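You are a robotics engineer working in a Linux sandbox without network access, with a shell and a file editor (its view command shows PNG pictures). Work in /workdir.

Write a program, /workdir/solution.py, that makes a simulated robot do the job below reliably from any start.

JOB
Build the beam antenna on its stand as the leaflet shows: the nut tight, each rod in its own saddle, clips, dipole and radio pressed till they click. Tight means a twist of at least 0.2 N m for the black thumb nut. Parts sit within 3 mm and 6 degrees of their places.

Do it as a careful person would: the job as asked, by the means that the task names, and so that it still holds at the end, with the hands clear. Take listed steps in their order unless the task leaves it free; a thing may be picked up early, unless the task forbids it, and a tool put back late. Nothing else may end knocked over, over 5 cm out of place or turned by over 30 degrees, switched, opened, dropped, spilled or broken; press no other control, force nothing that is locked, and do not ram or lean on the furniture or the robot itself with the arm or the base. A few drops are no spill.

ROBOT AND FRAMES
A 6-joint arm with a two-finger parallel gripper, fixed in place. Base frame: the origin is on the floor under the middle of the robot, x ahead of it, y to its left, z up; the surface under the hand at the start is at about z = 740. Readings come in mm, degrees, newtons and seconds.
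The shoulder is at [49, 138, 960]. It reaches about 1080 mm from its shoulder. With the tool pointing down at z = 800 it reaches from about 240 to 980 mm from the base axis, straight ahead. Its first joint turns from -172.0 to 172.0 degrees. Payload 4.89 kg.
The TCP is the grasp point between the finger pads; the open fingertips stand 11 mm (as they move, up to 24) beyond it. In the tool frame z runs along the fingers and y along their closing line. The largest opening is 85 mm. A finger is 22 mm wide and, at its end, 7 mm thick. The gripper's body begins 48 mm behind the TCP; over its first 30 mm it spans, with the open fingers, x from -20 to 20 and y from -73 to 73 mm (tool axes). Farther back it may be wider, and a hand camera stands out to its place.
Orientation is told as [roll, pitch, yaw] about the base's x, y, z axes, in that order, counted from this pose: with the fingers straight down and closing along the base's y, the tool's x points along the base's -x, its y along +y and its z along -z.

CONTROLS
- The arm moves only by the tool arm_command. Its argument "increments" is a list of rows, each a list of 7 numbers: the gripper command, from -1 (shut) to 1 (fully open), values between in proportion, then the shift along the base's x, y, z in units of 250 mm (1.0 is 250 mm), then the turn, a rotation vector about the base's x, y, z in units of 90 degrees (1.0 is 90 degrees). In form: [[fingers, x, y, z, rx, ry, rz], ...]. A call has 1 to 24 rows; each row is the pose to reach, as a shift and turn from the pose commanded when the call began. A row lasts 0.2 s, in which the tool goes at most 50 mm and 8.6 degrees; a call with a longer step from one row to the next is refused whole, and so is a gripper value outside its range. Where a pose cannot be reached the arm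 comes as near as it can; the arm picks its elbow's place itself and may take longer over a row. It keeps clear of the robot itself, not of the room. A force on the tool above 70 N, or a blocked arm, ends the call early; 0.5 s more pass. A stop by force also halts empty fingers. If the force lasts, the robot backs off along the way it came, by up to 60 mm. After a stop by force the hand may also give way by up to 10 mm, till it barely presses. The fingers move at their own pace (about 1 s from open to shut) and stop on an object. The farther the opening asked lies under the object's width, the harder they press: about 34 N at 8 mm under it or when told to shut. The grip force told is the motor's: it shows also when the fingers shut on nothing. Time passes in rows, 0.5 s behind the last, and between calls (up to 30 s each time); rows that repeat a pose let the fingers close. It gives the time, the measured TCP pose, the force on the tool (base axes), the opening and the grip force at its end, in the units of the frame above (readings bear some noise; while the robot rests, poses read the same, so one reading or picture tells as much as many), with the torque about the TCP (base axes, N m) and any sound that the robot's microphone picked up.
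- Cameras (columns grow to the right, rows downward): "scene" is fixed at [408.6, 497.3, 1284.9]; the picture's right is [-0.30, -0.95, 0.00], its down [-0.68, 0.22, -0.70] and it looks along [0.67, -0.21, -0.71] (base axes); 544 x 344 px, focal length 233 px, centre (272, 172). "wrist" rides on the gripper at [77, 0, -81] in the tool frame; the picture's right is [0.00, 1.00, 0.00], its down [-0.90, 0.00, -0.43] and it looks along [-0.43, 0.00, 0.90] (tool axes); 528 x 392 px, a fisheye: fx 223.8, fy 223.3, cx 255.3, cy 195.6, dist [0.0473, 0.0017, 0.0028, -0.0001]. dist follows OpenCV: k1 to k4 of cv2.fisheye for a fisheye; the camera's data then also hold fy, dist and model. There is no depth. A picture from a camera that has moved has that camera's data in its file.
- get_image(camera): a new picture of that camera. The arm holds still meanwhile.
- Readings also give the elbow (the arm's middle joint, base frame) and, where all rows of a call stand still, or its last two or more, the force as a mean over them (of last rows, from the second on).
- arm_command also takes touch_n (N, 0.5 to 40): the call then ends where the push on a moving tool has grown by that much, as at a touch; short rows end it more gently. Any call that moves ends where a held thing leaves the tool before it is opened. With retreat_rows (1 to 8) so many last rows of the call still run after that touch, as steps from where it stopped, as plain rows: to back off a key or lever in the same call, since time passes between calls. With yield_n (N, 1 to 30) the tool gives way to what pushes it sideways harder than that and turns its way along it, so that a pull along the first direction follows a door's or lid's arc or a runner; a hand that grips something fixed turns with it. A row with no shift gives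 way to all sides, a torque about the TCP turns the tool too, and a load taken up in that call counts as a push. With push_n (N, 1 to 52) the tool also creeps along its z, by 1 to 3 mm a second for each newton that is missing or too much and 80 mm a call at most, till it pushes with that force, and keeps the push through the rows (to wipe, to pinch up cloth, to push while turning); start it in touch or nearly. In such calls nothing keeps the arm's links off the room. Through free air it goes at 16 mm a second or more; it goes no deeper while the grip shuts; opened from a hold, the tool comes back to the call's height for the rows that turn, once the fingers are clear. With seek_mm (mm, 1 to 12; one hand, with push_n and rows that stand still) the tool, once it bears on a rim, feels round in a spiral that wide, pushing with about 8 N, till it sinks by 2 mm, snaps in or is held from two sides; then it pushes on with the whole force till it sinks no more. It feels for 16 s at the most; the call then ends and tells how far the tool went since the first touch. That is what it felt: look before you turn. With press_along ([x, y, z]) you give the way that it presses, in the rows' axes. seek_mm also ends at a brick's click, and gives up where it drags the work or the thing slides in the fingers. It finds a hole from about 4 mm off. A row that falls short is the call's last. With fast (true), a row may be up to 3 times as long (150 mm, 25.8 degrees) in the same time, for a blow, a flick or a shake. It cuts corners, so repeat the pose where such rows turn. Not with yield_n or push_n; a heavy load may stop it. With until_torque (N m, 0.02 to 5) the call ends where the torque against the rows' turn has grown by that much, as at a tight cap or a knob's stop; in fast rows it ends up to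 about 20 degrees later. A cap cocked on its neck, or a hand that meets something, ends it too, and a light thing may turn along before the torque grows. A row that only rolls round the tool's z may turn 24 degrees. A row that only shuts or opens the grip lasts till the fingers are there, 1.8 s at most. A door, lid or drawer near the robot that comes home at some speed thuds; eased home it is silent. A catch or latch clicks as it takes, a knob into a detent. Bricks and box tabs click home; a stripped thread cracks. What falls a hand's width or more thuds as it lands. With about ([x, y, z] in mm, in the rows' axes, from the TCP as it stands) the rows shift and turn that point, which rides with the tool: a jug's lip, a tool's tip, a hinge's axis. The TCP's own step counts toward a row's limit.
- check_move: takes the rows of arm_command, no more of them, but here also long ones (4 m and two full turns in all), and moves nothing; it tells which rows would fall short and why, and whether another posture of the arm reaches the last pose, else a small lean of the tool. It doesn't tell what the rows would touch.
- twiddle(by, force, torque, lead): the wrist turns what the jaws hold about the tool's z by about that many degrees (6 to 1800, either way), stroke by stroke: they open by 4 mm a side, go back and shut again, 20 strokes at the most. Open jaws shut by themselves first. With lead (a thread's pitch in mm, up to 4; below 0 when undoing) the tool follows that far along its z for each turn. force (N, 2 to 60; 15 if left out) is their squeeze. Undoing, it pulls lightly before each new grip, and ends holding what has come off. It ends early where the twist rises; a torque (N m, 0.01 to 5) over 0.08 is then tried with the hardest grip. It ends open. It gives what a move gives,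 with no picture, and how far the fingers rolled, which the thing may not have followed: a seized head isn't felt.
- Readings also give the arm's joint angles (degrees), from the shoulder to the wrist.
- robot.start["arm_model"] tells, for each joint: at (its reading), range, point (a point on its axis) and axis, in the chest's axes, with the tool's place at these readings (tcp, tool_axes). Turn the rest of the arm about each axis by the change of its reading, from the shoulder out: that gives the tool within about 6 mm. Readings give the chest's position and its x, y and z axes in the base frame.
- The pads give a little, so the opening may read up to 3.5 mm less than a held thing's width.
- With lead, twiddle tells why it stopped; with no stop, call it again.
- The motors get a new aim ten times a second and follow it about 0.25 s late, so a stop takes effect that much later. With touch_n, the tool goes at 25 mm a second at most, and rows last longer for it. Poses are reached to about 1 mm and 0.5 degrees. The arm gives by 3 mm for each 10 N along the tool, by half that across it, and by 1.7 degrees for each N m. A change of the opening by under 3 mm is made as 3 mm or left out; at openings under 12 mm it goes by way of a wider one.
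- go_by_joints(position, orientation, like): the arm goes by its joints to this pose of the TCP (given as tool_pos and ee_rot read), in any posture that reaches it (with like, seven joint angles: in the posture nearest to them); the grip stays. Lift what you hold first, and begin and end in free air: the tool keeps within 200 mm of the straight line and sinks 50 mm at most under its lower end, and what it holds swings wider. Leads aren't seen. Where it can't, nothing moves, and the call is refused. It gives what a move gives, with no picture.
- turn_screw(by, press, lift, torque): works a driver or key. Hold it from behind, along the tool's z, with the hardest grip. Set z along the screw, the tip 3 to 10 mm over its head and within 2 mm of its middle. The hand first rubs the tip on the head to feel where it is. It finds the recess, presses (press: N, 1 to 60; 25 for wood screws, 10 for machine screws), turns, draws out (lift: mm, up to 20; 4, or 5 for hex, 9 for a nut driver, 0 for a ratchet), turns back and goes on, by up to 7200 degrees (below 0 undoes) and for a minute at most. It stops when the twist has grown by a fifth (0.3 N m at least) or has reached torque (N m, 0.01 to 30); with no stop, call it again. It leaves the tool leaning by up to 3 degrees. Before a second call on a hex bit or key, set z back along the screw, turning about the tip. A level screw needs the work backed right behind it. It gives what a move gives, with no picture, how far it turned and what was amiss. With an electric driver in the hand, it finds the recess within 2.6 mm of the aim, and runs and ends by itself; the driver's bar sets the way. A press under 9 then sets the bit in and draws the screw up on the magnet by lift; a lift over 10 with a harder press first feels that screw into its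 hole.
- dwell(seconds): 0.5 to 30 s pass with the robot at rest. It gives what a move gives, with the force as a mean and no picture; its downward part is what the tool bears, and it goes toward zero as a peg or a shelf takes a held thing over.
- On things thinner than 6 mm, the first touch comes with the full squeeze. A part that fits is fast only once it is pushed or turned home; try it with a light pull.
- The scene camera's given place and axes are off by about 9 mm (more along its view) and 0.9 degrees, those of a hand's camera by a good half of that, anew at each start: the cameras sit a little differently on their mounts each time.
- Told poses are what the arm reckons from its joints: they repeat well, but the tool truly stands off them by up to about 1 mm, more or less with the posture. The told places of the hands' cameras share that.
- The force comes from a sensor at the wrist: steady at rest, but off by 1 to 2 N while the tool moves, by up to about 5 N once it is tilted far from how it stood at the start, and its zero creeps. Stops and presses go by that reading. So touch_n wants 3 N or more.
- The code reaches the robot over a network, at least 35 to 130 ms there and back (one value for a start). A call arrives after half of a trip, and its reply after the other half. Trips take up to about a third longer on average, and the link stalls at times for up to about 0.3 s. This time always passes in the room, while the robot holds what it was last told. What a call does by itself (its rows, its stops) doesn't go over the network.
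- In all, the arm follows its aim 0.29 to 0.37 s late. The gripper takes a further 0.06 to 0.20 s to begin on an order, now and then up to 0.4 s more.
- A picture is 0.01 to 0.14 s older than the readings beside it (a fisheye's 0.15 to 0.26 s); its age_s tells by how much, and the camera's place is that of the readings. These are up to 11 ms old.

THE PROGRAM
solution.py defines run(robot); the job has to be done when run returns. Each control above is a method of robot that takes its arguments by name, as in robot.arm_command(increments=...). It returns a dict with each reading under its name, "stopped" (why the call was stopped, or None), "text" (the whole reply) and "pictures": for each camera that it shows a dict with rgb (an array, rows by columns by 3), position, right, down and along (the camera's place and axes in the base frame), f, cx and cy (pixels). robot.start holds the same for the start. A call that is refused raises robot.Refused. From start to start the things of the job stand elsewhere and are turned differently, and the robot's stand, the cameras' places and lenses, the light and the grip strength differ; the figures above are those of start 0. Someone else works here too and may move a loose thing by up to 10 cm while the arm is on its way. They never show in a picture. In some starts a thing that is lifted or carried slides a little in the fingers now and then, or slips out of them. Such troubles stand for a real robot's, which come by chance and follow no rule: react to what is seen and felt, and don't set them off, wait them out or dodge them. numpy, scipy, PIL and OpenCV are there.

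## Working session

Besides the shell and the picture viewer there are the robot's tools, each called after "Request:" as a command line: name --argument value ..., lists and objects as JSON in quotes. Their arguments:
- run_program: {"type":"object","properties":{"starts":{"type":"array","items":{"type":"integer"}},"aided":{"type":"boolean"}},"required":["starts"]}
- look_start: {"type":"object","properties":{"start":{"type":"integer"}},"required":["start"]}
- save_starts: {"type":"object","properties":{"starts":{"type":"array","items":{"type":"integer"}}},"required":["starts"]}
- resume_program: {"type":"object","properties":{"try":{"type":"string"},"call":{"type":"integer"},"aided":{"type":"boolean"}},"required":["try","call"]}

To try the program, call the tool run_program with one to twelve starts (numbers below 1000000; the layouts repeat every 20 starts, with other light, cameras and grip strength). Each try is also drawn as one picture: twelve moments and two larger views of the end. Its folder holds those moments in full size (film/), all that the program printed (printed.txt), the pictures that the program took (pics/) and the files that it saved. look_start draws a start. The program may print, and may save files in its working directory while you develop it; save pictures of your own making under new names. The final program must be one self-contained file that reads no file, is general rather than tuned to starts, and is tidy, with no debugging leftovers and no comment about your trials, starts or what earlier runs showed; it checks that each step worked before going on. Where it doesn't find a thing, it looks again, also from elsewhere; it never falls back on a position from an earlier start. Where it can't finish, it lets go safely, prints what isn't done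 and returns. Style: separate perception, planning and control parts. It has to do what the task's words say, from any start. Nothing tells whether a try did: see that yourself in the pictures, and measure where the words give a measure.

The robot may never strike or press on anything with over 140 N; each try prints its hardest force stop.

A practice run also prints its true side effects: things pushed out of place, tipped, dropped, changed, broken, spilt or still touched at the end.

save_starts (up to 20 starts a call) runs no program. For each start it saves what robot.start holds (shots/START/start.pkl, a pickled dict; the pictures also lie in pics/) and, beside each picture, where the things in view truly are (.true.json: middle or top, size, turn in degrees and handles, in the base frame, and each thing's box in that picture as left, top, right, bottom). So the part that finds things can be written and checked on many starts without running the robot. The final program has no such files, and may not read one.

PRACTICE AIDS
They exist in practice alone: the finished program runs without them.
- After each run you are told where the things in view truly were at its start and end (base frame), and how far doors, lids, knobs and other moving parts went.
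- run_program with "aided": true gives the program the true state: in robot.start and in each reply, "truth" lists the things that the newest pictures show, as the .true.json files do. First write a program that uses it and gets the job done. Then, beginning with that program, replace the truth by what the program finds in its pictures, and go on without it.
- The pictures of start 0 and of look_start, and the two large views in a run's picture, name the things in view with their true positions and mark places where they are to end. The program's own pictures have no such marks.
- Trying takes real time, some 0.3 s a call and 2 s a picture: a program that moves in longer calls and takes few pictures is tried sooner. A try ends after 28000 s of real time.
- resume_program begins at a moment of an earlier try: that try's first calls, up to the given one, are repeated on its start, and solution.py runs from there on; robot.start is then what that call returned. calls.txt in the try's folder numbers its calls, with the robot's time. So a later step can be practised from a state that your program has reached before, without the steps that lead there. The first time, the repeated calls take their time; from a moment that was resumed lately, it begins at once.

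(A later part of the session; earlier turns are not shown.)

View /workdir/tmp/m_scene0.png

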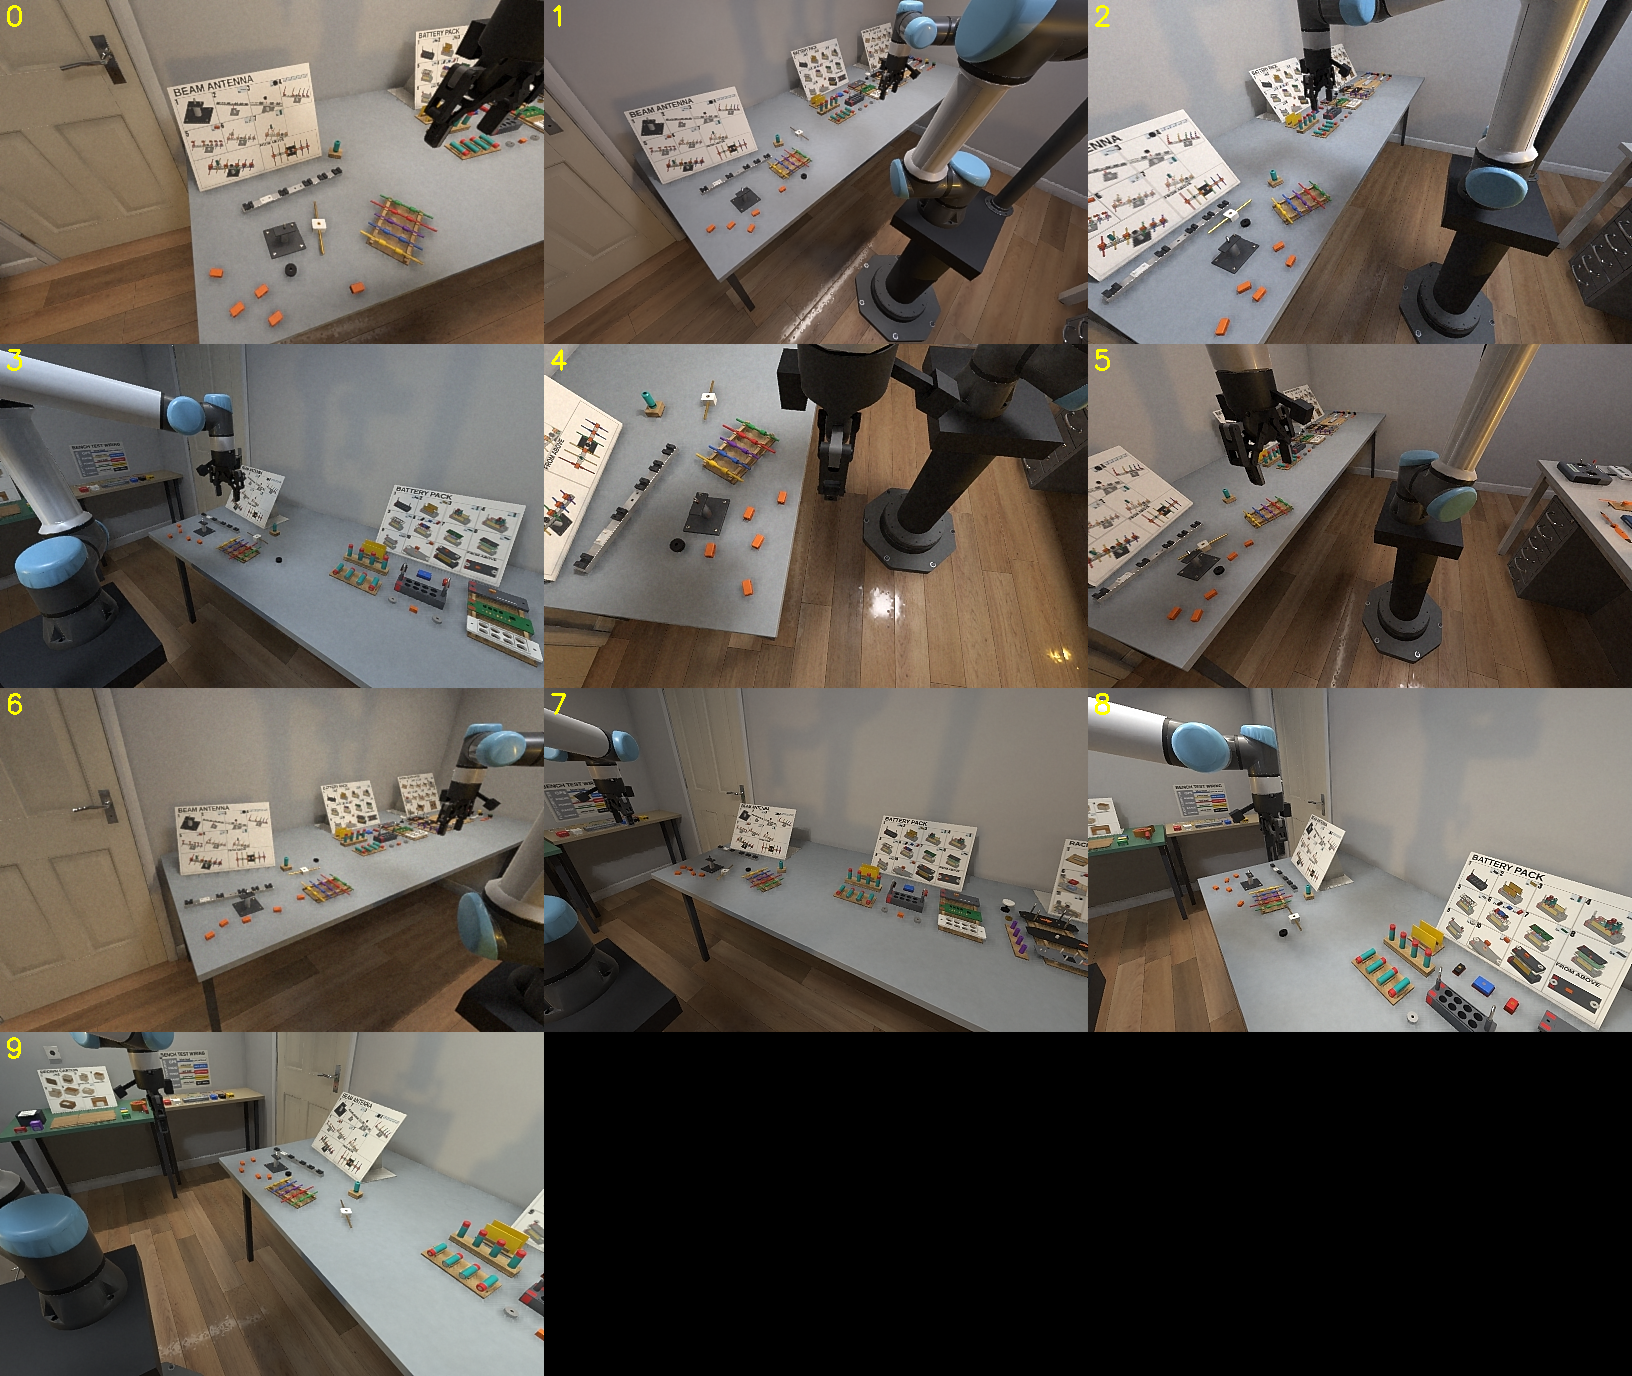

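View /workdir/tmp/m_scene1.png

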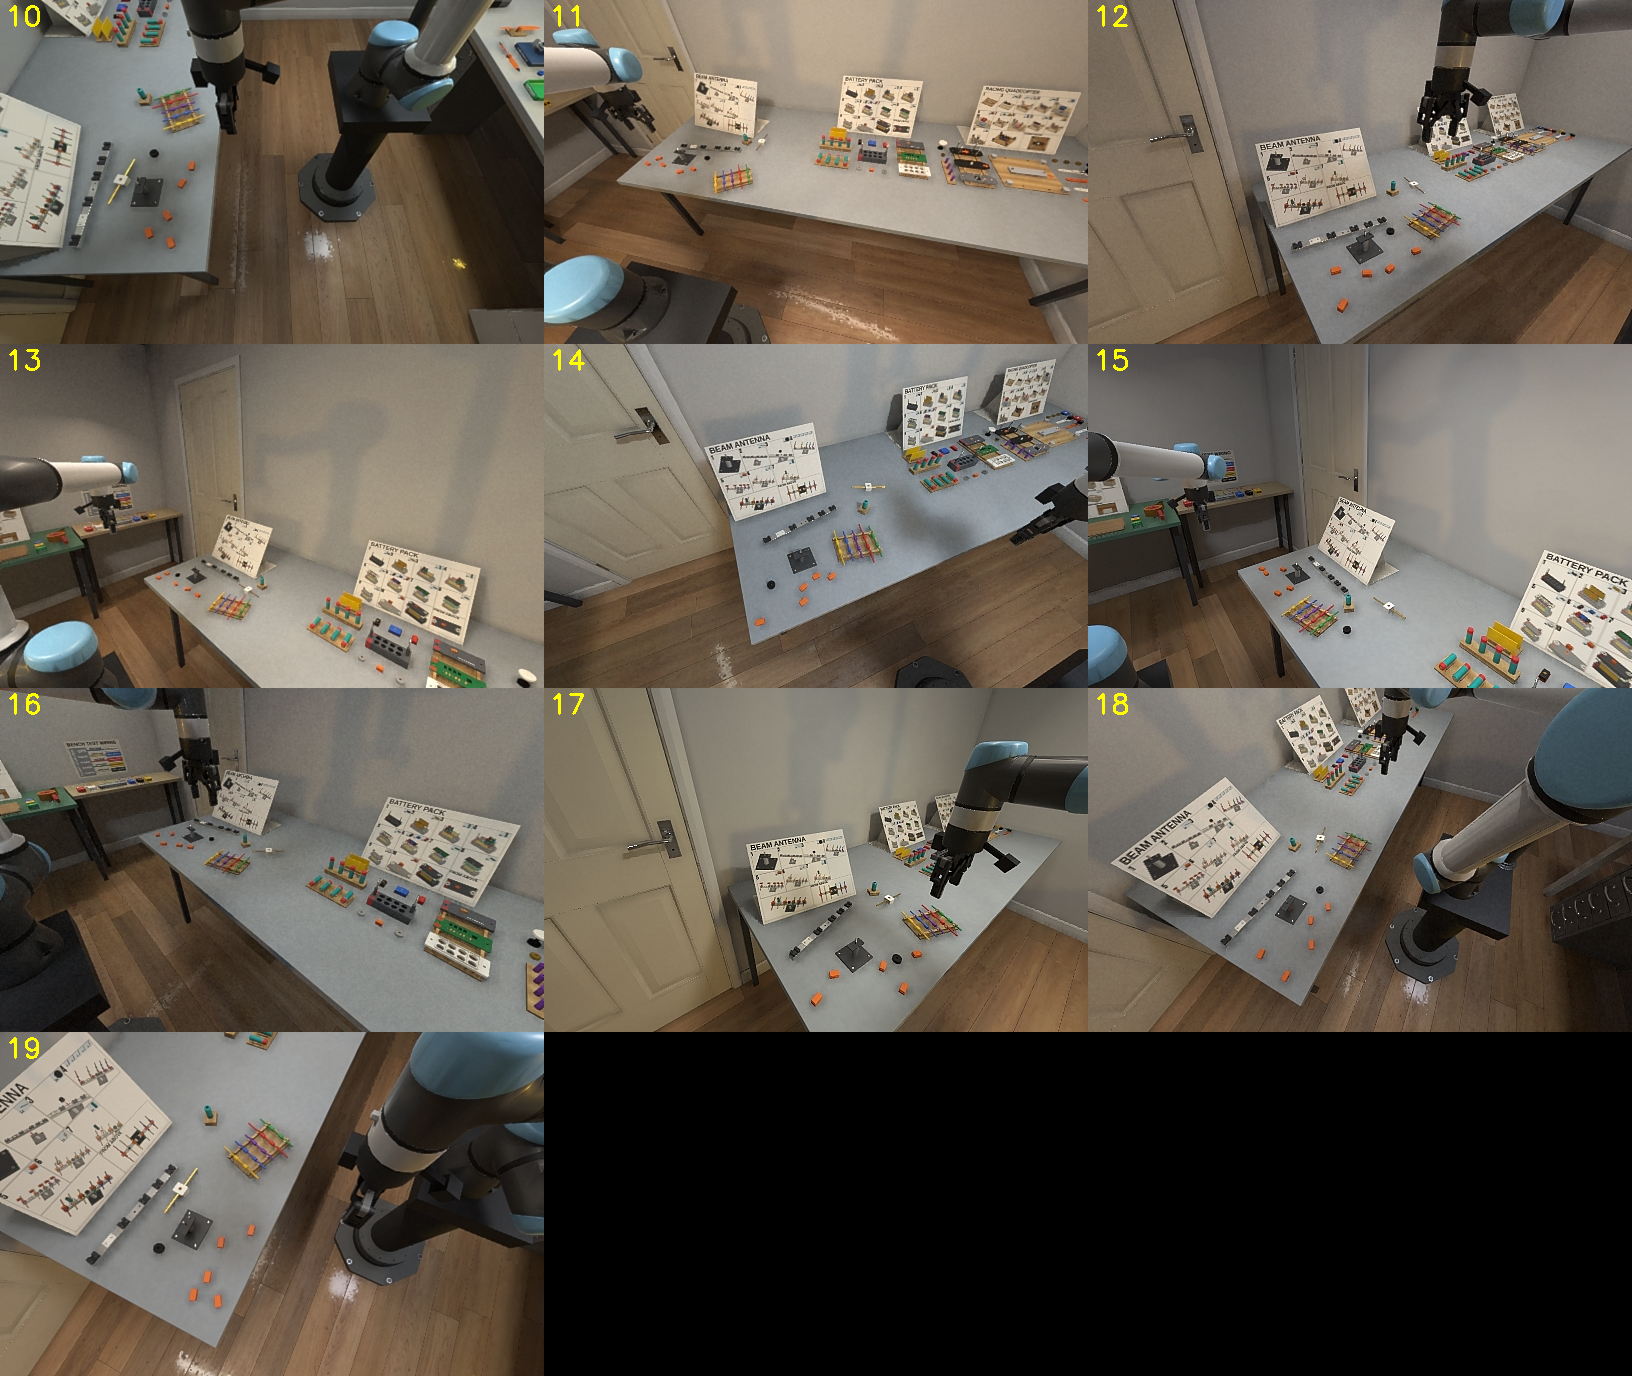

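```bash
cd /workdir
cat > lib0.py <<'E'
import numpy as np, cv2, pickle, math
from scipy.spatial.transform import Rotation as Rot
R0=np.diag([-1.,1,-1])
def rpy(r,p,y): return Rot.from_euler('xyz',[r,p,y],degrees=True).as_matrix()@R0
class Arm:
    def __init__(s,robot):
        s.r=robot; s.last=robot.start; s.p=np.array(robot.start['tool_pos'],float); s.R=rpy(*robot.start['ee_rot']); s.g=1.0; s.n=0
    def move(s,p=None,R=None,g=None,step=40,astep=8,hold=0,**kw):
        p=s.p if p is None else np.array(p,float); R=s.R if R is None else R
        if g is not None: s.g=g
        rv=Rot.from_matrix(R@s.R.T).as_rotvec(degrees=True); d=p-s.p
        n=max(1,int(math.ceil(max(np.linalg.norm(d)/step,np.linalg.norm(rv)/astep))))
        while n>0:
            k=min(n,24-hold)
            rv=Rot.from_matrix(R@s.R.T).as_rotvec(degrees=True); d=p-s.p
            rows=[[s.g,*(d*(i+1)/n/250),*(rv*(i+1)/n/90)] for i in range(k)]
            if k==n: rows+=[rows[-1]]*hold
            s.last=s.r.arm_command(increments=[[float(x) for x in r] for r in rows],**kw)
            if s.last['stopped']:
                s.p=np.array(s.last['tool_pos']); s.R=rpy(*s.last['ee_rot']); break
            s.p=s.p+d*k/n; s.R=Rot.from_rotvec(rv*k/n,degrees=True).as_matrix()@s.R
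            n-=k
        return s.last
    def snap(s,name,cam='wrist'):
        r=s.r.get_image(camera=cam)
        pickle.dump(r,open(f'{name}.pkl','wb'))
        cv2.imwrite(f'{name}.png',r['pictures'][cam]['rgb'][:,:,::-1])
        return r
    def cam_at(s,c,R):
        return np.array(c,float)-R@np.array([77,0,-81.])
def rays(cam,uv):
    uv=np.asarray(uv,float).reshape(-1,2)
    x=(uv[:,0]-cam['cx'])/cam['f']; y=(uv[:,1]-cam['cy'])/cam.get('fy',cam['f'])
    if cam.get('model')=='fisheye':
        rd=np.hypot(x,y); k=cam['dist']; t=rd.copy()
        for _ in range(10):
            t2=t*t; t=rd/(1+t2*(k[0]+t2*(k[1]+t2*(k[2]+t2*k[3]))))
        sc=np.sin(t)/np.maximum(rd,1e-9); v=np.c_[x*sc,y*sc,np.cos(t)]
    else: v=np.c_[x,y,np.ones_like(x)]
    v=v@np.array([cam['right'],cam['down'],cam['along']])
    return v/np.linalg.norm(v,axis=1)[:,None]
def project(cam,P):
    P=np.asarray(P,float); v=(P-cam['position'])@np.array([cam['right'],cam['down'],cam['along']]).T
    if cam.get('model')=='fisheye':
        r=np.hypot(v[...,0],v[...,1]); t=np.arctan2(r,v[...,2]); k=cam['dist']; t2=t*t
        s=t*(1+t2*(k[0]+t2*(k[1]+t2*(k[2]+t2*k[3]))))/np.maximum(r,1e-9)
    else: s=1/v[...,2]
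    return np.stack([cam['cx']+cam['f']*v[...,0]*s,cam['cy']+cam.get('fy',cam['f'])*v[...,1]*s],-1)
def onplane(cam,uv,z):
    v=rays(cam,uv); return cam['position']+v*((z-cam['position'][2])/v[:,2])[:,None]
def tri(obs):
    A=np.zeros((3,3));b=np.zeros(3)
    for cam,uv in obs:
        v=rays(cam,uv)[0]; M=np.eye(3)-np.outer(v,v); A+=M; b+=M@cam['position']
    return np.linalg.solve(A,b)
def ortho(cam,c,ex,ey,w,h,res):
    u=(np.arange(int(w/res))+.5)*res-w/2; v=(np.arange(int(h/res))+.5)*res-h/2
    P=np.array(c,float)+u[None,:,None]*np.array(ex,float)+v[:,None,None]*np.array(ey,float)
    m=project(cam,P).astype(np.float32)
    return cv2.remap(cam['rgb'],m[...,0],m[...,1],cv2.INTER_CUBIC)
E
python3 - <<'E'
import pickle,numpy as np
from lib0 import *
d=pickle.load(open('shots/0/start.pkl','rb'));c=d['pictures']['scene']
print(onplane(c,[[199,191],[322,157]],740))
bl,br=onplane(c,[[199,191],[322,157]],740)
e=(br-bl)/np.linalg.norm(br-bl)
for uv,b in (([167,87],bl),([309,63],br)):
    v=rays(c,uv)[0]; t=((b-c['position'])@e)/(v@e); print(c['position']+t*v)
print(onplane(c,[[283,240]],745))
E
python3 - <<'E'
import re,collections
L=collections.defaultdict(list)
for l in open('/workdir/tmp/all.txt'):
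    m=re.match(r'\s+(.*?) \[(.*?)\] \[(.*?)\] (\S+) (\S+)',l)
    if m: L[m[1]].append([float(x) for x in m[2].split(',')]+[float(m[4])]+[float(x) for x in m[3].split(',')])
import numpy as np
for k,v in L.items():
    v=np.array(v); print(k,len(v),v.min(0),v.max(0))
print([x[3] for x in L['antenna boom']]); print([x[3] for x in L['white dipole block']]); print([x[3] for x in L['red antenna rod']])
E
```

```text
[[914.20303966 569.59352568 740.        ]
 [941.70167892 142.30295854 740.        ]]
[1021.76297839  576.51563486 1022.02809697]
[1102.54612555  152.65423647 1004.37791815]
[[679.88799695 381.47134637 745.        ]]
antenna boom 20 [ 673.  245.  755. -102.  336.   20.   29.] [927. 472. 755. -77. 336.  20.  29.]
black thumb nut 20 [ 516. -179.  747. -176.   28.   28.   14.] [884. 567. 747. 158.  28.  28.  14.]
blue antenna rod 20 [ 506.   -6.  759. -117.   12.   12.  130.] [719. 280. 759. -52.  12.  12. 130.]
green antenna rod 20 [ 497. -108.  759. -117.   12.   12.  138.] [751. 173. 759. -52.  12.  12. 138.]
orange rod clip 100 [ 436.  125.  747. -128.   28.   16.   13.] [738. 627. 747. -52.  28.  16.  13.]
purple antenna rod 20 [ 503.  -40.  759. -117.   12.   12.  122.] [721. 245. 759. -52.  12.  12. 122.]
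red antenna rod 20 [ 500.  -74.  759. -117.   12.   12.  168.] [736. 209. 759. -52.  12.  12. 168.]
rod rest 11 [ 503.  -41.  750. -117.  170.  100.   21.] [698. 244. 750. -52. 170. 100.  21.]
teal link radio 20 [ 725.  -25.  773. -123.   20.   20.   51.] [923. 171. 773. -56.  20.  20.  51.]
white dipole block 20 [648. -68. 750. -98.  34. 156.  20.] [949. 355. 750. 175.  34. 156.  20.]
yellow antenna rod 20 [ 509.   28.  759. -117.   12.   12.  146.] [730. 316. 759. -52.  12.  12. 146.]
teal cell 2 [ 755. -293.  755.  -90.   18.   18.   65.] [ 755. -248.  755.  -90.   18.   18.   65.]
plug stand 2 [ 766.  154.  748. -111.   44.   36.   17.] [ 784.  171.  748. -103.   44.   36.   17.]
[-81.0, -92.0, -92.0, -91.0, -102.0, -90.0, -98.0, -91.0, -91.0, -82.0, -90.0, -84.0, -98.0, -88.0, -81.0, -93.0, -77.0, -77.0, -97.0, -99.0]
[73.0, 86.0, 175.0, 174.0, 9.0, -25.0, -8.0, 111.0, -7.0, 151.0, -15.0, -91.0, -98.0, -3.0, 159.0, 5.0, 45.0, -3.0, 15.0, -4.0]
[-52.0, -90.0, -117.0, -91.0, -116.0, -116.0, -90.0, -108.0, -98.0, -79.0, -66.0, -57.0, -82.0, -69.0, -100.0, -76.0, -72.0, -109.0, -95.0, -110.0]
```

```bash
cd /workdir; cat > tmp/e1.py <<'E'
def run(robot):
    a=Arm(robot)
    R=rpy(0,-38,4)
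    n=np.array([-.89,-.07,.45])
    k=0
    for z,x in ((910,1010),(800,955)):
      for y in (200,300,400,500):
        c=np.array([x-(y-350)*.09,y,z])+n*175
        r=a.move(a.cam_at(c,R),R,hold=1); print(r['tool_pos'],r['stopped'])
        a.snap(f'leaf{k}'); k+=1
    a.move(a.p+[-100,0,100])
    def views(name,t,ds=(150,),yaws=(0,70,-70)):
        for y in yaws:
            R=rpy(0,0,y)
            p=np.array(t)+R@np.array([40,0,0])*0+[0,0,0]
            p=np.array([t[0],t[1],t[2]+45])-R@np.array([35,0,0])
            a.move(p,R,hold=1); a.snap(f'{name}_{y}')
    a.move([700,380,900],rpy(0,0,0))
    views('stand',[680,381,810])
    views('boomA',[792,420,775],yaws=(0,-40))
    views('boomB',[808,330,775],yaws=(0,-40))
    views('boomC',[828,200,775],yaws=(0,40))
    views('radio',[923,115,800],yaws=(0,40))
    views('dip',[676,293,800],yaws=(0,70))
    views('rods',[612,101,770],yaws=(0,40,-50))
    views('clip',[530,480,750],yaws=(0,70))
    views('nut',[591,401,770],yaws=(0,))
E
cat lib0.py tmp/e1.py > solution.py
```

```text
(no output)
```

Request:
run_program --starts '[0]' --aided true

```text
start 0: the program ran to its end; ended at 70 s after 56 calls; force stops 0; side effects: none; picture: runs/003_start0/film.png
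truly, at the start (base frame, mm): antenna boom middle [811.0, 306.0, 755.0], turned -81.0 degrees; red antenna rod middle [634.0, 73.0, 759.0], turned -52.0 degrees; yellow antenna rod middle [568.0, 158.0, 759.0], turned -52.0 degrees; green antenna rod middle [656.0, 44.0, 759.0], turned -52.0 degrees; blue antenna rod middle [590.0, 130.0, 759.0], turned -52.0 degrees; purple antenna rod middle [612.0, 101.0, 759.0], turned -52.0 degrees; black thumb nut middle [591.0, 401.0, 747.0], turned -23.0 degrees; orange rod clip middle [636.0, 565.0, 747.0], turned -112.0 degrees; orange rod clip middle [568.0, 477.0, 747.0], turned -70.0 degrees; orange rod clip middle [549.0, 534.0, 747.0], turned -68.0 degrees; orange rod clip middle [511.0, 463.0, 747.0], turned -73.0 degrees; orange rod clip middle [513.0, 277.0, 747.0], turned -92.0 degrees; white dipole block middle [676.0, 293.0, 750.0], turned 73.0 degrees; teal link radio middle [923.0, 115.0, 773.0], turned -123.0 degrees; rod rest middle [612.0, 101.0, 750.0], turned -52.0 degrees
truly, at the end (base frame, mm): antenna boom middle [811.0, 306.0, 755.0], turned -81.0 degrees; red antenna rod middle [634.0, 73.0, 759.0], turned -52.0 degrees; yellow antenna rod middle [568.0, 158.0, 759.0], turned -52.0 degrees; green antenna rod middle [656.0, 44.0, 759.0], turned -52.0 degrees; blue antenna rod middle [590.0, 130.0, 759.0], turned -52.0 degrees; purple antenna rod middle [612.0, 101.0, 759.0], turned -52.0 degrees; black thumb nut middle [591.0, 401.0, 747.0], turned -23.0 degrees; orange rod clip middle [636.0, 565.0, 747.0], turned -112.0 degrees; orange rod clip middle [568.0, 477.0, 747.0], turned -70.0 degrees; orange rod clip middle [549.0, 534.0, 747.0], turned -68.0 degrees; orange rod clip middle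 [511.0, 463.0, 747.0], turned -73.0 degrees; orange rod clip middle [513.0, 277.0, 747.0], turned -92.0 degrees; white dipole block middle [676.0, 293.0, 750.0], turned 73.0 degrees; teal link radio middle [923.0, 115.0, 773.0], turned -123.0 degrees; rod rest middle [612.0, 101.0, 750.0], turned -52.0 degrees; leaflet middle [1007.0, 379.0, 873.0], turned -85.0 degrees
[978.2, 195.9, 972.4] None
[969.1, 295.8, 972.6] None
[960.9, 395.6, 972.3] None
[951.4, 495.0, 972.0] None
[923.4, 195.3, 862.4] None
[914.2, 295.8, 862.0] None
[905.2, 396.0, 862.1] None
[896.1, 496.0, 862.1] None
```

```bash
cd /workdir; ls runs/003_start0 ; head -5 runs/003_start0/calls.txt; python3 - <<'E'
import pickle,numpy as np,cv2
from lib0 import *
D='runs/003_start0/'
r=pickle.load(open(D+'leaf1.pkl','rb')); print(r.keys()); print(r['truth'])
ims=[cv2.imread(D+f'leaf{k}.png')[::-1,::-1] for k in (2,1,6,5)]
cv2.imwrite('tmp/a.png',np.vstack([np.hstack(ims[:2]),np.hstack(ims[2:])]))
E
```

```text
boomA_-40.pkl
boomA_-40.png
boomA_0.pkl
boomA_0.png
boomB_-40.pkl
boomB_-40.png
boomB_0.pkl
boomB_0.png
boomC_0.pkl
boomC_0.png
boomC_40.pkl
boomC_40.png
calls.txt
clip_0.pkl
clip_0.png
clip_70.pkl
clip_70.png
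dip_0.pkl
dip_0.png
dip_70.pkl
dip_70.png
film
film.png
leaf0.pkl
leaf0.png
leaf1.pkl
leaf1.png
leaf2.pkl
leaf2.png
leaf3.pkl
leaf3.png
leaf4.pkl
leaf4.png
leaf5.pkl
leaf5.png
leaf6.pkl
leaf6.png
leaf7.pkl
leaf7.png
nut_0.pkl
nut_0.png
pics
printed.txt
radio_0.pkl
radio_0.png
radio_40.pkl
radio_40.png
rods_-50.pkl
rods_-50.png
rods_0.pkl
rods_0.png
rods_40.pkl
rods_40.png
solution.py
stand_-70.pkl
stand_-70.png
stand_0.pkl
stand_0.png
stand_70.pkl
stand_70.png
1 3.0 s arm_command
2 3.1 s get_image
3 5.4 s arm_command
4 5.5 s get_image
5 7.8 s arm_command
dict_keys(['stopped', 'text', 'taken', 'truth', 'pictures'])
[{'name': 'antenna boom', 'centre': [811.0, 306.0, 755.0], 'size': [336.0, 20.0, 29.0], 'yaw': -81.0, 'tilt': 0, 'foot_top_z': [740.0, 769.0]}, {'name': 'red antenna rod', 'centre': [634.0, 73.0, 759.0], 'size': [12.0, 12.0, 168.0], 'yaw': -52.0, 'tilt': 90, 'foot_top_z': [752.0, 766.0]}, {'name': 'yellow antenna rod', 'centre': [568.0, 158.0, 759.0], 'size': [12.0, 12.0, 146.0], 'yaw': -52.0, 'tilt': 90, 'foot_top_z': [752.0, 766.0]}, {'name': 'green antenna rod', 'centre': [656.0, 44.0, 759.0], 'size': [12.0, 12.0, 138.0], 'yaw': -52.0, 'tilt': 90, 'foot_top_z': [752.0, 766.0]}, {'name': 'blue antenna rod', 'centre': [590.0, 130.0, 759.0], 'size': [12.0, 12.0, 130.0], 'yaw': -52.0, 'tilt': 90, 'foot_top_z': [752.0, 766.0]}, {'name': 'purple antenna rod', 'centre': [612.0, 101.0, 759.0], 'size': [12.0, 12.0, 122.0], 'yaw': -52.0, 'tilt': 90, 'foot_top_z': [752.0, 766.0]}, {'name': 'black thumb nut', 'centre': [591.0, 401.0, 747.0], 'size': [28.0, 28.0, 14.0], 'yaw': -23.0, 'tilt': 0, 'foot_top_z': [740.0, 754.0]}, {'name': 'orange rod clip', 'centre': [636.0, 565.0, 747.0], 'size': [28.0, 16.0, 13.0], 'yaw': -112.0, 'tilt': 0, 'foot_top_z': [740.0, 753.0]}, {'name':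 'orange rod clip', 'centre': [568.0, 477.0, 747.0], 'size': [28.0, 16.0, 13.0], 'yaw': -70.0, 'tilt': 0, 'foot_top_z': [740.0, 753.0]}, {'name': 'orange rod clip', 'centre': [549.0, 534.0, 747.0], 'size': [28.0, 16.0, 13.0], 'yaw': -68.0, 'tilt': 0, 'foot_top_z': [740.0, 753.0]}, {'name': 'orange rod clip', 'centre': [511.0, 463.0, 747.0], 'size': [28.0, 16.0, 13.0], 'yaw': -73.0, 'tilt': 0, 'foot_top_z': [740.0, 753.0]}, {'name': 'orange rod clip', 'centre': [513.0, 277.0, 747.0], 'size': [28.0, 16.0, 13.0], 'yaw': -92.0, 'tilt': 0, 'foot_top_z': [740.0, 753.0]}, {'name': 'white dipole block', 'centre': [676.0, 293.0, 750.0], 'size': [34.0, 156.0, 20.0], 'yaw': 73.0, 'tilt': 0, 'foot_top_z': [740.0, 760.0]}, {'name': 'teal link radio', 'centre': [923.0, 115.0, 773.0], 'size': [20.0, 20.0, 51.0], 'yaw': -123.0, 'tilt': 0, 'foot_top_z': [748.0, 799.0]}, {'name': 'leaflet', 'centre': [1007.0, 379.0, 873.0], 'size': [420.0, 193.0, 265.0], 'yaw': -85.0, 'tilt': 0, 'foot_top_z': [740.0, 1005.0]}, {'name': 'plug stand', 'centre': [923.0, 115.0, 748.0], 'size': [44.0, 36.0, 17.0], 'yaw': -123.0, 'tilt': 0, 'foot_top_z': [740.0, 757.0]}]
```

View /workdir/tmp/a.png

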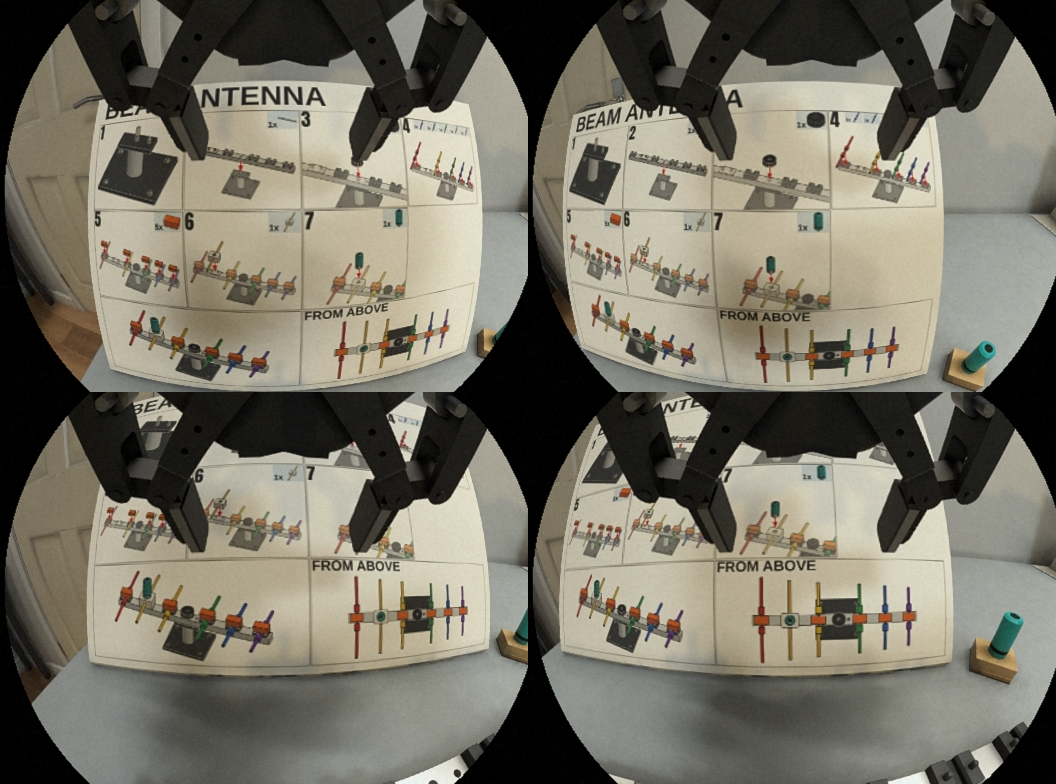

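```bash
cd /workdir; python3 - <<'E'
import pickle,numpy as np,cv2
from lib0 import *
D='runs/003_start0/'
C={k:pickle.load(open(D+f'leaf{k}.pkl','rb'))['pictures']['wrist'] for k in range(8)}
def uv(x,y): return [527-x,391-y]
A=tri([(C[6],uv(312,560-392)),(C[5],uv(716-528,561-392))])
B=tri([(C[6],uv(307,663-392)),(C[5],uv(718-528,664-392))])
E_=tri([(C[2],uv(408,209)),(C[1],uv(831-528,209))])
F=tri([(C[2],uv(183,211)),(C[1],uv(623-528,209))])
print(A,B,E_,F)
ex=(E_-F)/np.linalg.norm(E_-F); ey=B-A+ (B-(E_+F)/2); ey-=ex*(ey@ex); ey/=np.linalg.norm(ey); print(ex,ey)
c=(E_+F)/2
np.save('tmp/leafplane.npy',[c,ex,ey])
acc=0;W=0
for k in range(8):
    im=ortho(C[k],c+ey*30,ex,ey,420,290,0.25).astype(float)
    u=(np.arange(im.shape[1])+.5)*.25-210; v=(np.arange(im.shape[0])+.5)*.25-145
    P=c+ey*30+u[None,:,None]*ex+v[:,None,None]*ey
    m=project(C[k],P); d=np.linalg.norm(P-C[k]['position'],axis=2)
    w=(175/d)**40*((m[...,1]<228)|((m[...,1]<310)&(abs(m[...,0]-250)<62)))+1e-12
    acc=acc+im*w[...,None];W=W+w
cv2.imwrite('tmp/a.png',np.clip(acc/W[...,None]*1.25,0,255).astype(np.uint8)[:,:,::-1])
E
```

```text
[964.4899941  367.79528422 820.5442247 ] [929.89767106 367.80830645 740.45606772] [1018.99764873  273.07074674  896.53848798] [1002.16437204  474.18009555  896.53990405]
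[ 8.34104307e-02 -9.96515278e-01 -7.01676404e-06] [-0.43736355 -0.03660192 -0.89853961]
```

View /workdir/tmp/a.png

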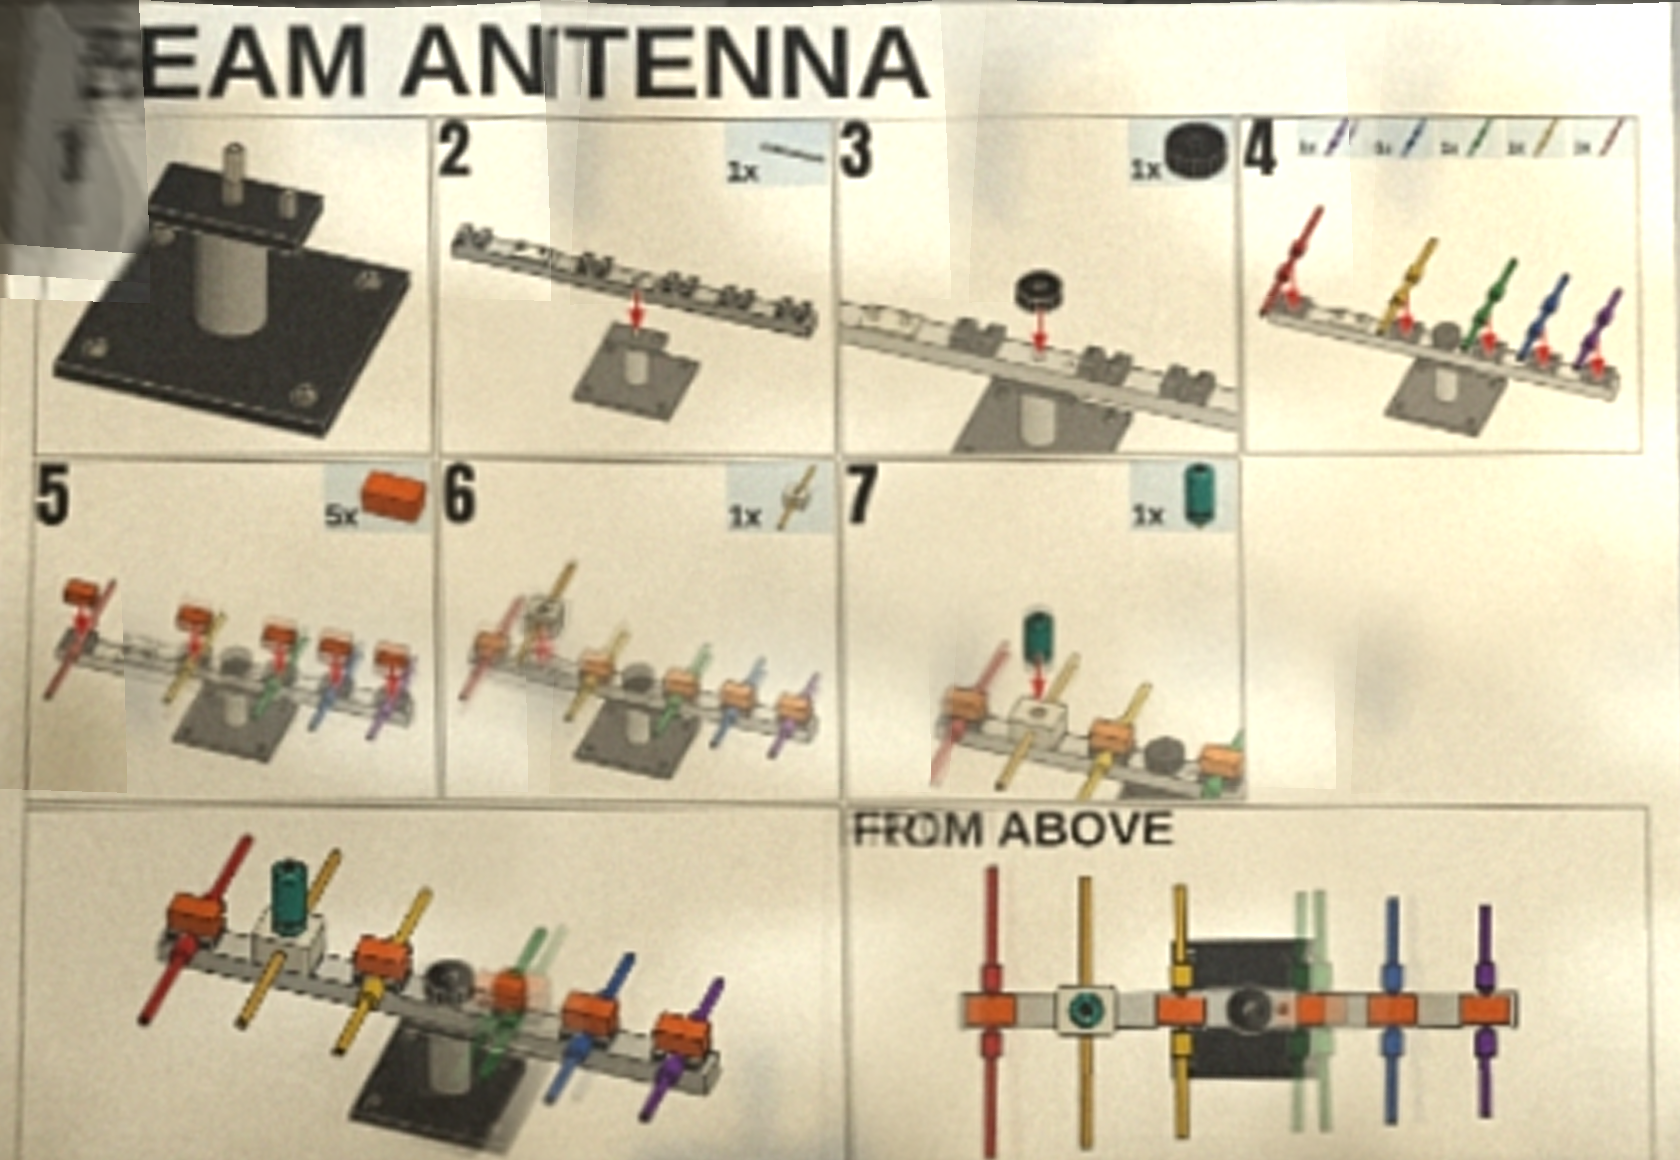

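```bash
cd /workdir; cat > mont.py <<'E'
import sys,cv2,numpy as np
# usage: mont.py dir cols scale x0,y0,x1,y1 names...
D,cols,sc,box=sys.argv[1],int(sys.argv[2]),float(sys.argv[3]),[int(x) for x in sys.argv[4].split(',')]
ims=[]
for n in sys.argv[5:]:
    im=cv2.imread(f'{D}/{n}' if n.endswith('png') or n.endswith('jpg') else f'{D}/{n}.png')[box[1]:box[3],box[0]:box[2]]
    im=cv2.resize(im,None,fx=sc,fy=sc,interpolation=cv2.INTER_CUBIC if sc>=1 else cv2.INTER_AREA)
    cv2.putText(im,n[-24:],(3,14),0,.5,(0,255,255),1); ims.append(im)
while len(ims)%cols: ims.append(ims[0]*0)
cv2.imwrite('/workdir/tmp/a.png',np.vstack([np.hstack(ims[i:i+cols]) for i in range(0,len(ims),cols)]))
E
python3 mont.py runs/003_start0 3 1.6 90,20,420,280 stand_0 stand_70 stand_-70 boomA_0 boomB_0 boomC_0 radio_0 dip_0 dip_70 rods_40 clip_70 nut_0
```

```text
(no output)
```

View /workdir/tmp/a.png

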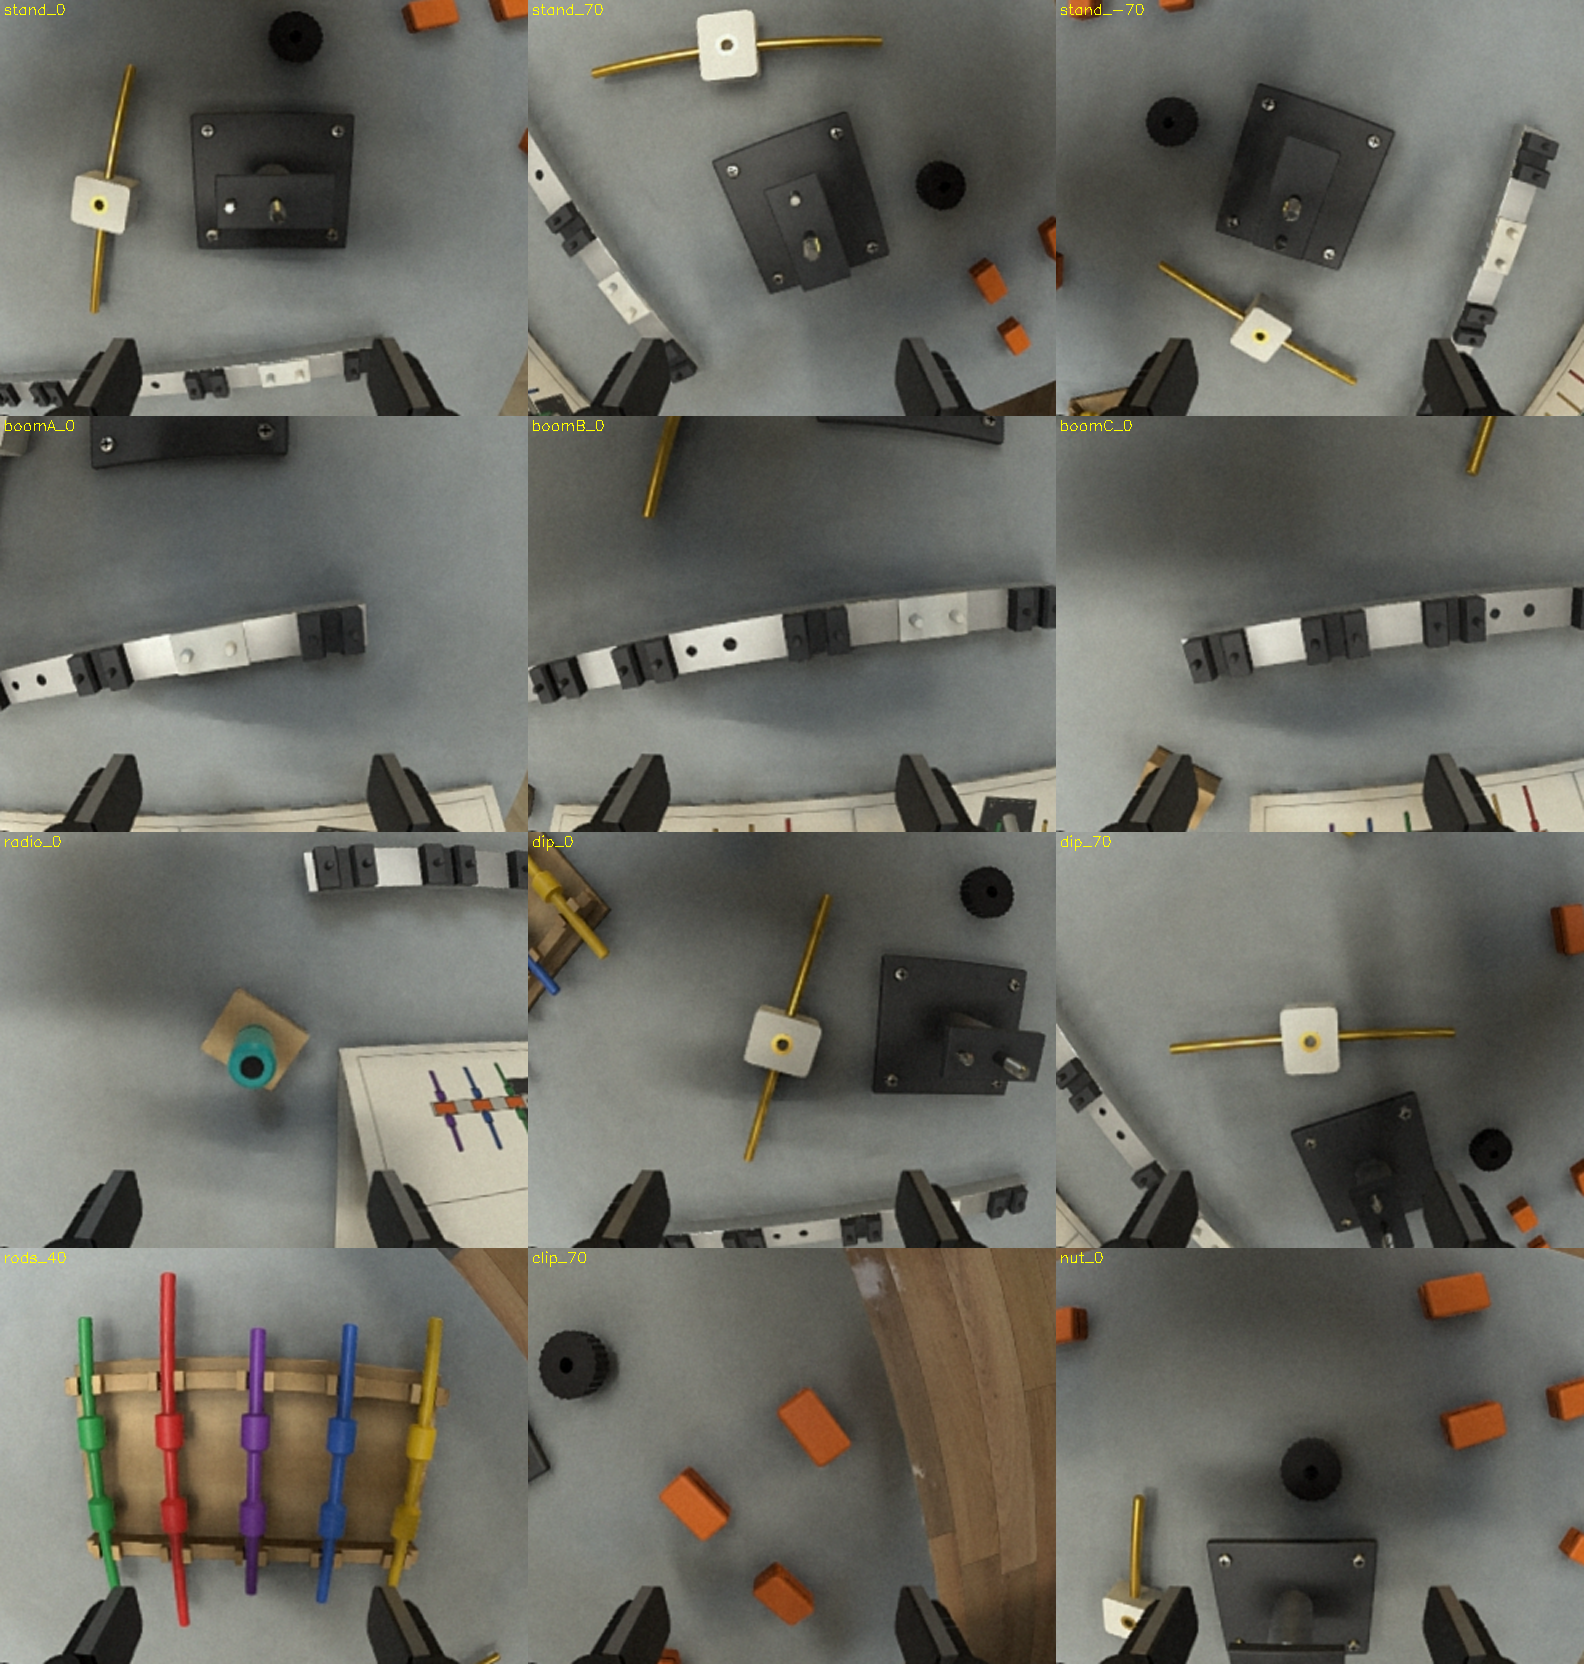

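```bash
cd /workdir
cat > tmp/e2.py <<'E'
def run(robot):
    a=Arm(robot)
    def view(name,t,yaw,ang,d,pitch):
        R=rpy(0,pitch,yaw); h=np.array([math.cos(math.radians(yaw)),math.sin(math.radians(yaw)),0])
        c=np.array(t,float)-h*d*math.sin(math.radians(ang))+[0,0,d*math.cos(math.radians(ang))]
        p=a.cam_at(c,R)
        a.move([a.p[0],a.p[1],max(a.p[2],900)]); a.move([p[0],p[1],max(p[2],900)],R); r=a.move(p,R,hold=1)
        print(name,p.round(),r['stopped']); a.snap(name)
    S=[680,381,800]
    view('s_a',S,0,55,110,-30)
    view('s_b',S,90,55,110,-30)
    view('s_c',S,-90,55,110,-30)
    view('s_d',S,0,10,125,15)
    view('s_e',S,90,10,125,15)
    view('s_f',S,-90,10,125,15)
    view('s_g',S,170,10,125,15)
    view('s_h',S,0,10,250,0)
    B=np.array([811,306,762.]); e=np.array([math.cos(math.radians(-81)),math.sin(math.radians(-81)),0])
    for i,s in enumerate((-150,-90,-40,30,90,150)):
        view(f'b_{i}',B+e*s,9,5,105,20)
    view('b_s1',B-e*95,-81,50,110,-20)
    view('b_s2',B+e*130,9,48,110,-15)
    view('b_s3',B+e*150,99,50,110,-20)
    view('r_a',[612,101,759],-52,50,130,-20)
    view('r_b',[612,101,759],38,5,110,20)
    a.move([a.p[0],a.p[1],900],rpy(0,0,0))
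    # finger length by touch
    for g in (-1,-.6,-.3,0.2,1):
        a.move([560,340,790],rpy(0,0,90 if g<0 else 0),g=g,hold=6); a.move([560,340,770])
        r=a.move([560,340,745],touch_n=4,step=2)
        print('touch',g,r['width'],r['tool_pos'],r['contact_force'],r['stopped'])
        a.move([560,340,790],hold=1); a.snap(f'fing{g}')
    def show(name,t,yaw,z,g0):
        a.move([a.p[0],a.p[1],900]); a.move([t[0],t[1],900],rpy(0,0,yaw),g=g0); a.move([t[0],t[1],z+25],hold=1); a.move([t[0],t[1],z],step=10,hold=1)
        a.snap(name+'_pre')
        r=a.move(g=-1,hold=1); print(name,r['text'])
        a.move([t[0],t[1],z+30],step=10); a.move([t[0],t[1],900],hold=1); a.snap(name+'_held')
        sc=robot.start['pictures']['scene']
        q=sc['position']+sc['along']*110
        j=a.last['joint angles']; p0,R1=a.p.copy(),a.R.copy()
        a.move([600,380,1100],rpy(0,0,0))
        a.move([600,380,1100],rpy(100,0,0))
        a.move(q+[0,-30,0],rpy(125,0,15),hold=1); print(a.last['tool_pos'],a.last['ee_rot']); a.snap(name+'_sc','scene')
        a.move([600,380,1100],rpy(100,0,0)); a.move([600,380,1100],rpy(0,0,0)); a.move(p0,R1)
        a.move([t[0],t[1],z+20]); a.move([t[0],t[1],z+.5],step=6,hold=1); a.move(g=g0,hold=2); a.move([t[0],t[1],z+60],step=20)
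    show('clip',[513,277],-2+90,767,-.1)
    show('nut',[591,401],0,767,.2)
    show('dip',[676,293],-17,770,.3)
    show('radio',[923,115],0,800,0)
E
cat lib0.py tmp/e2.py > solution.py
```

```text
(no output)
```

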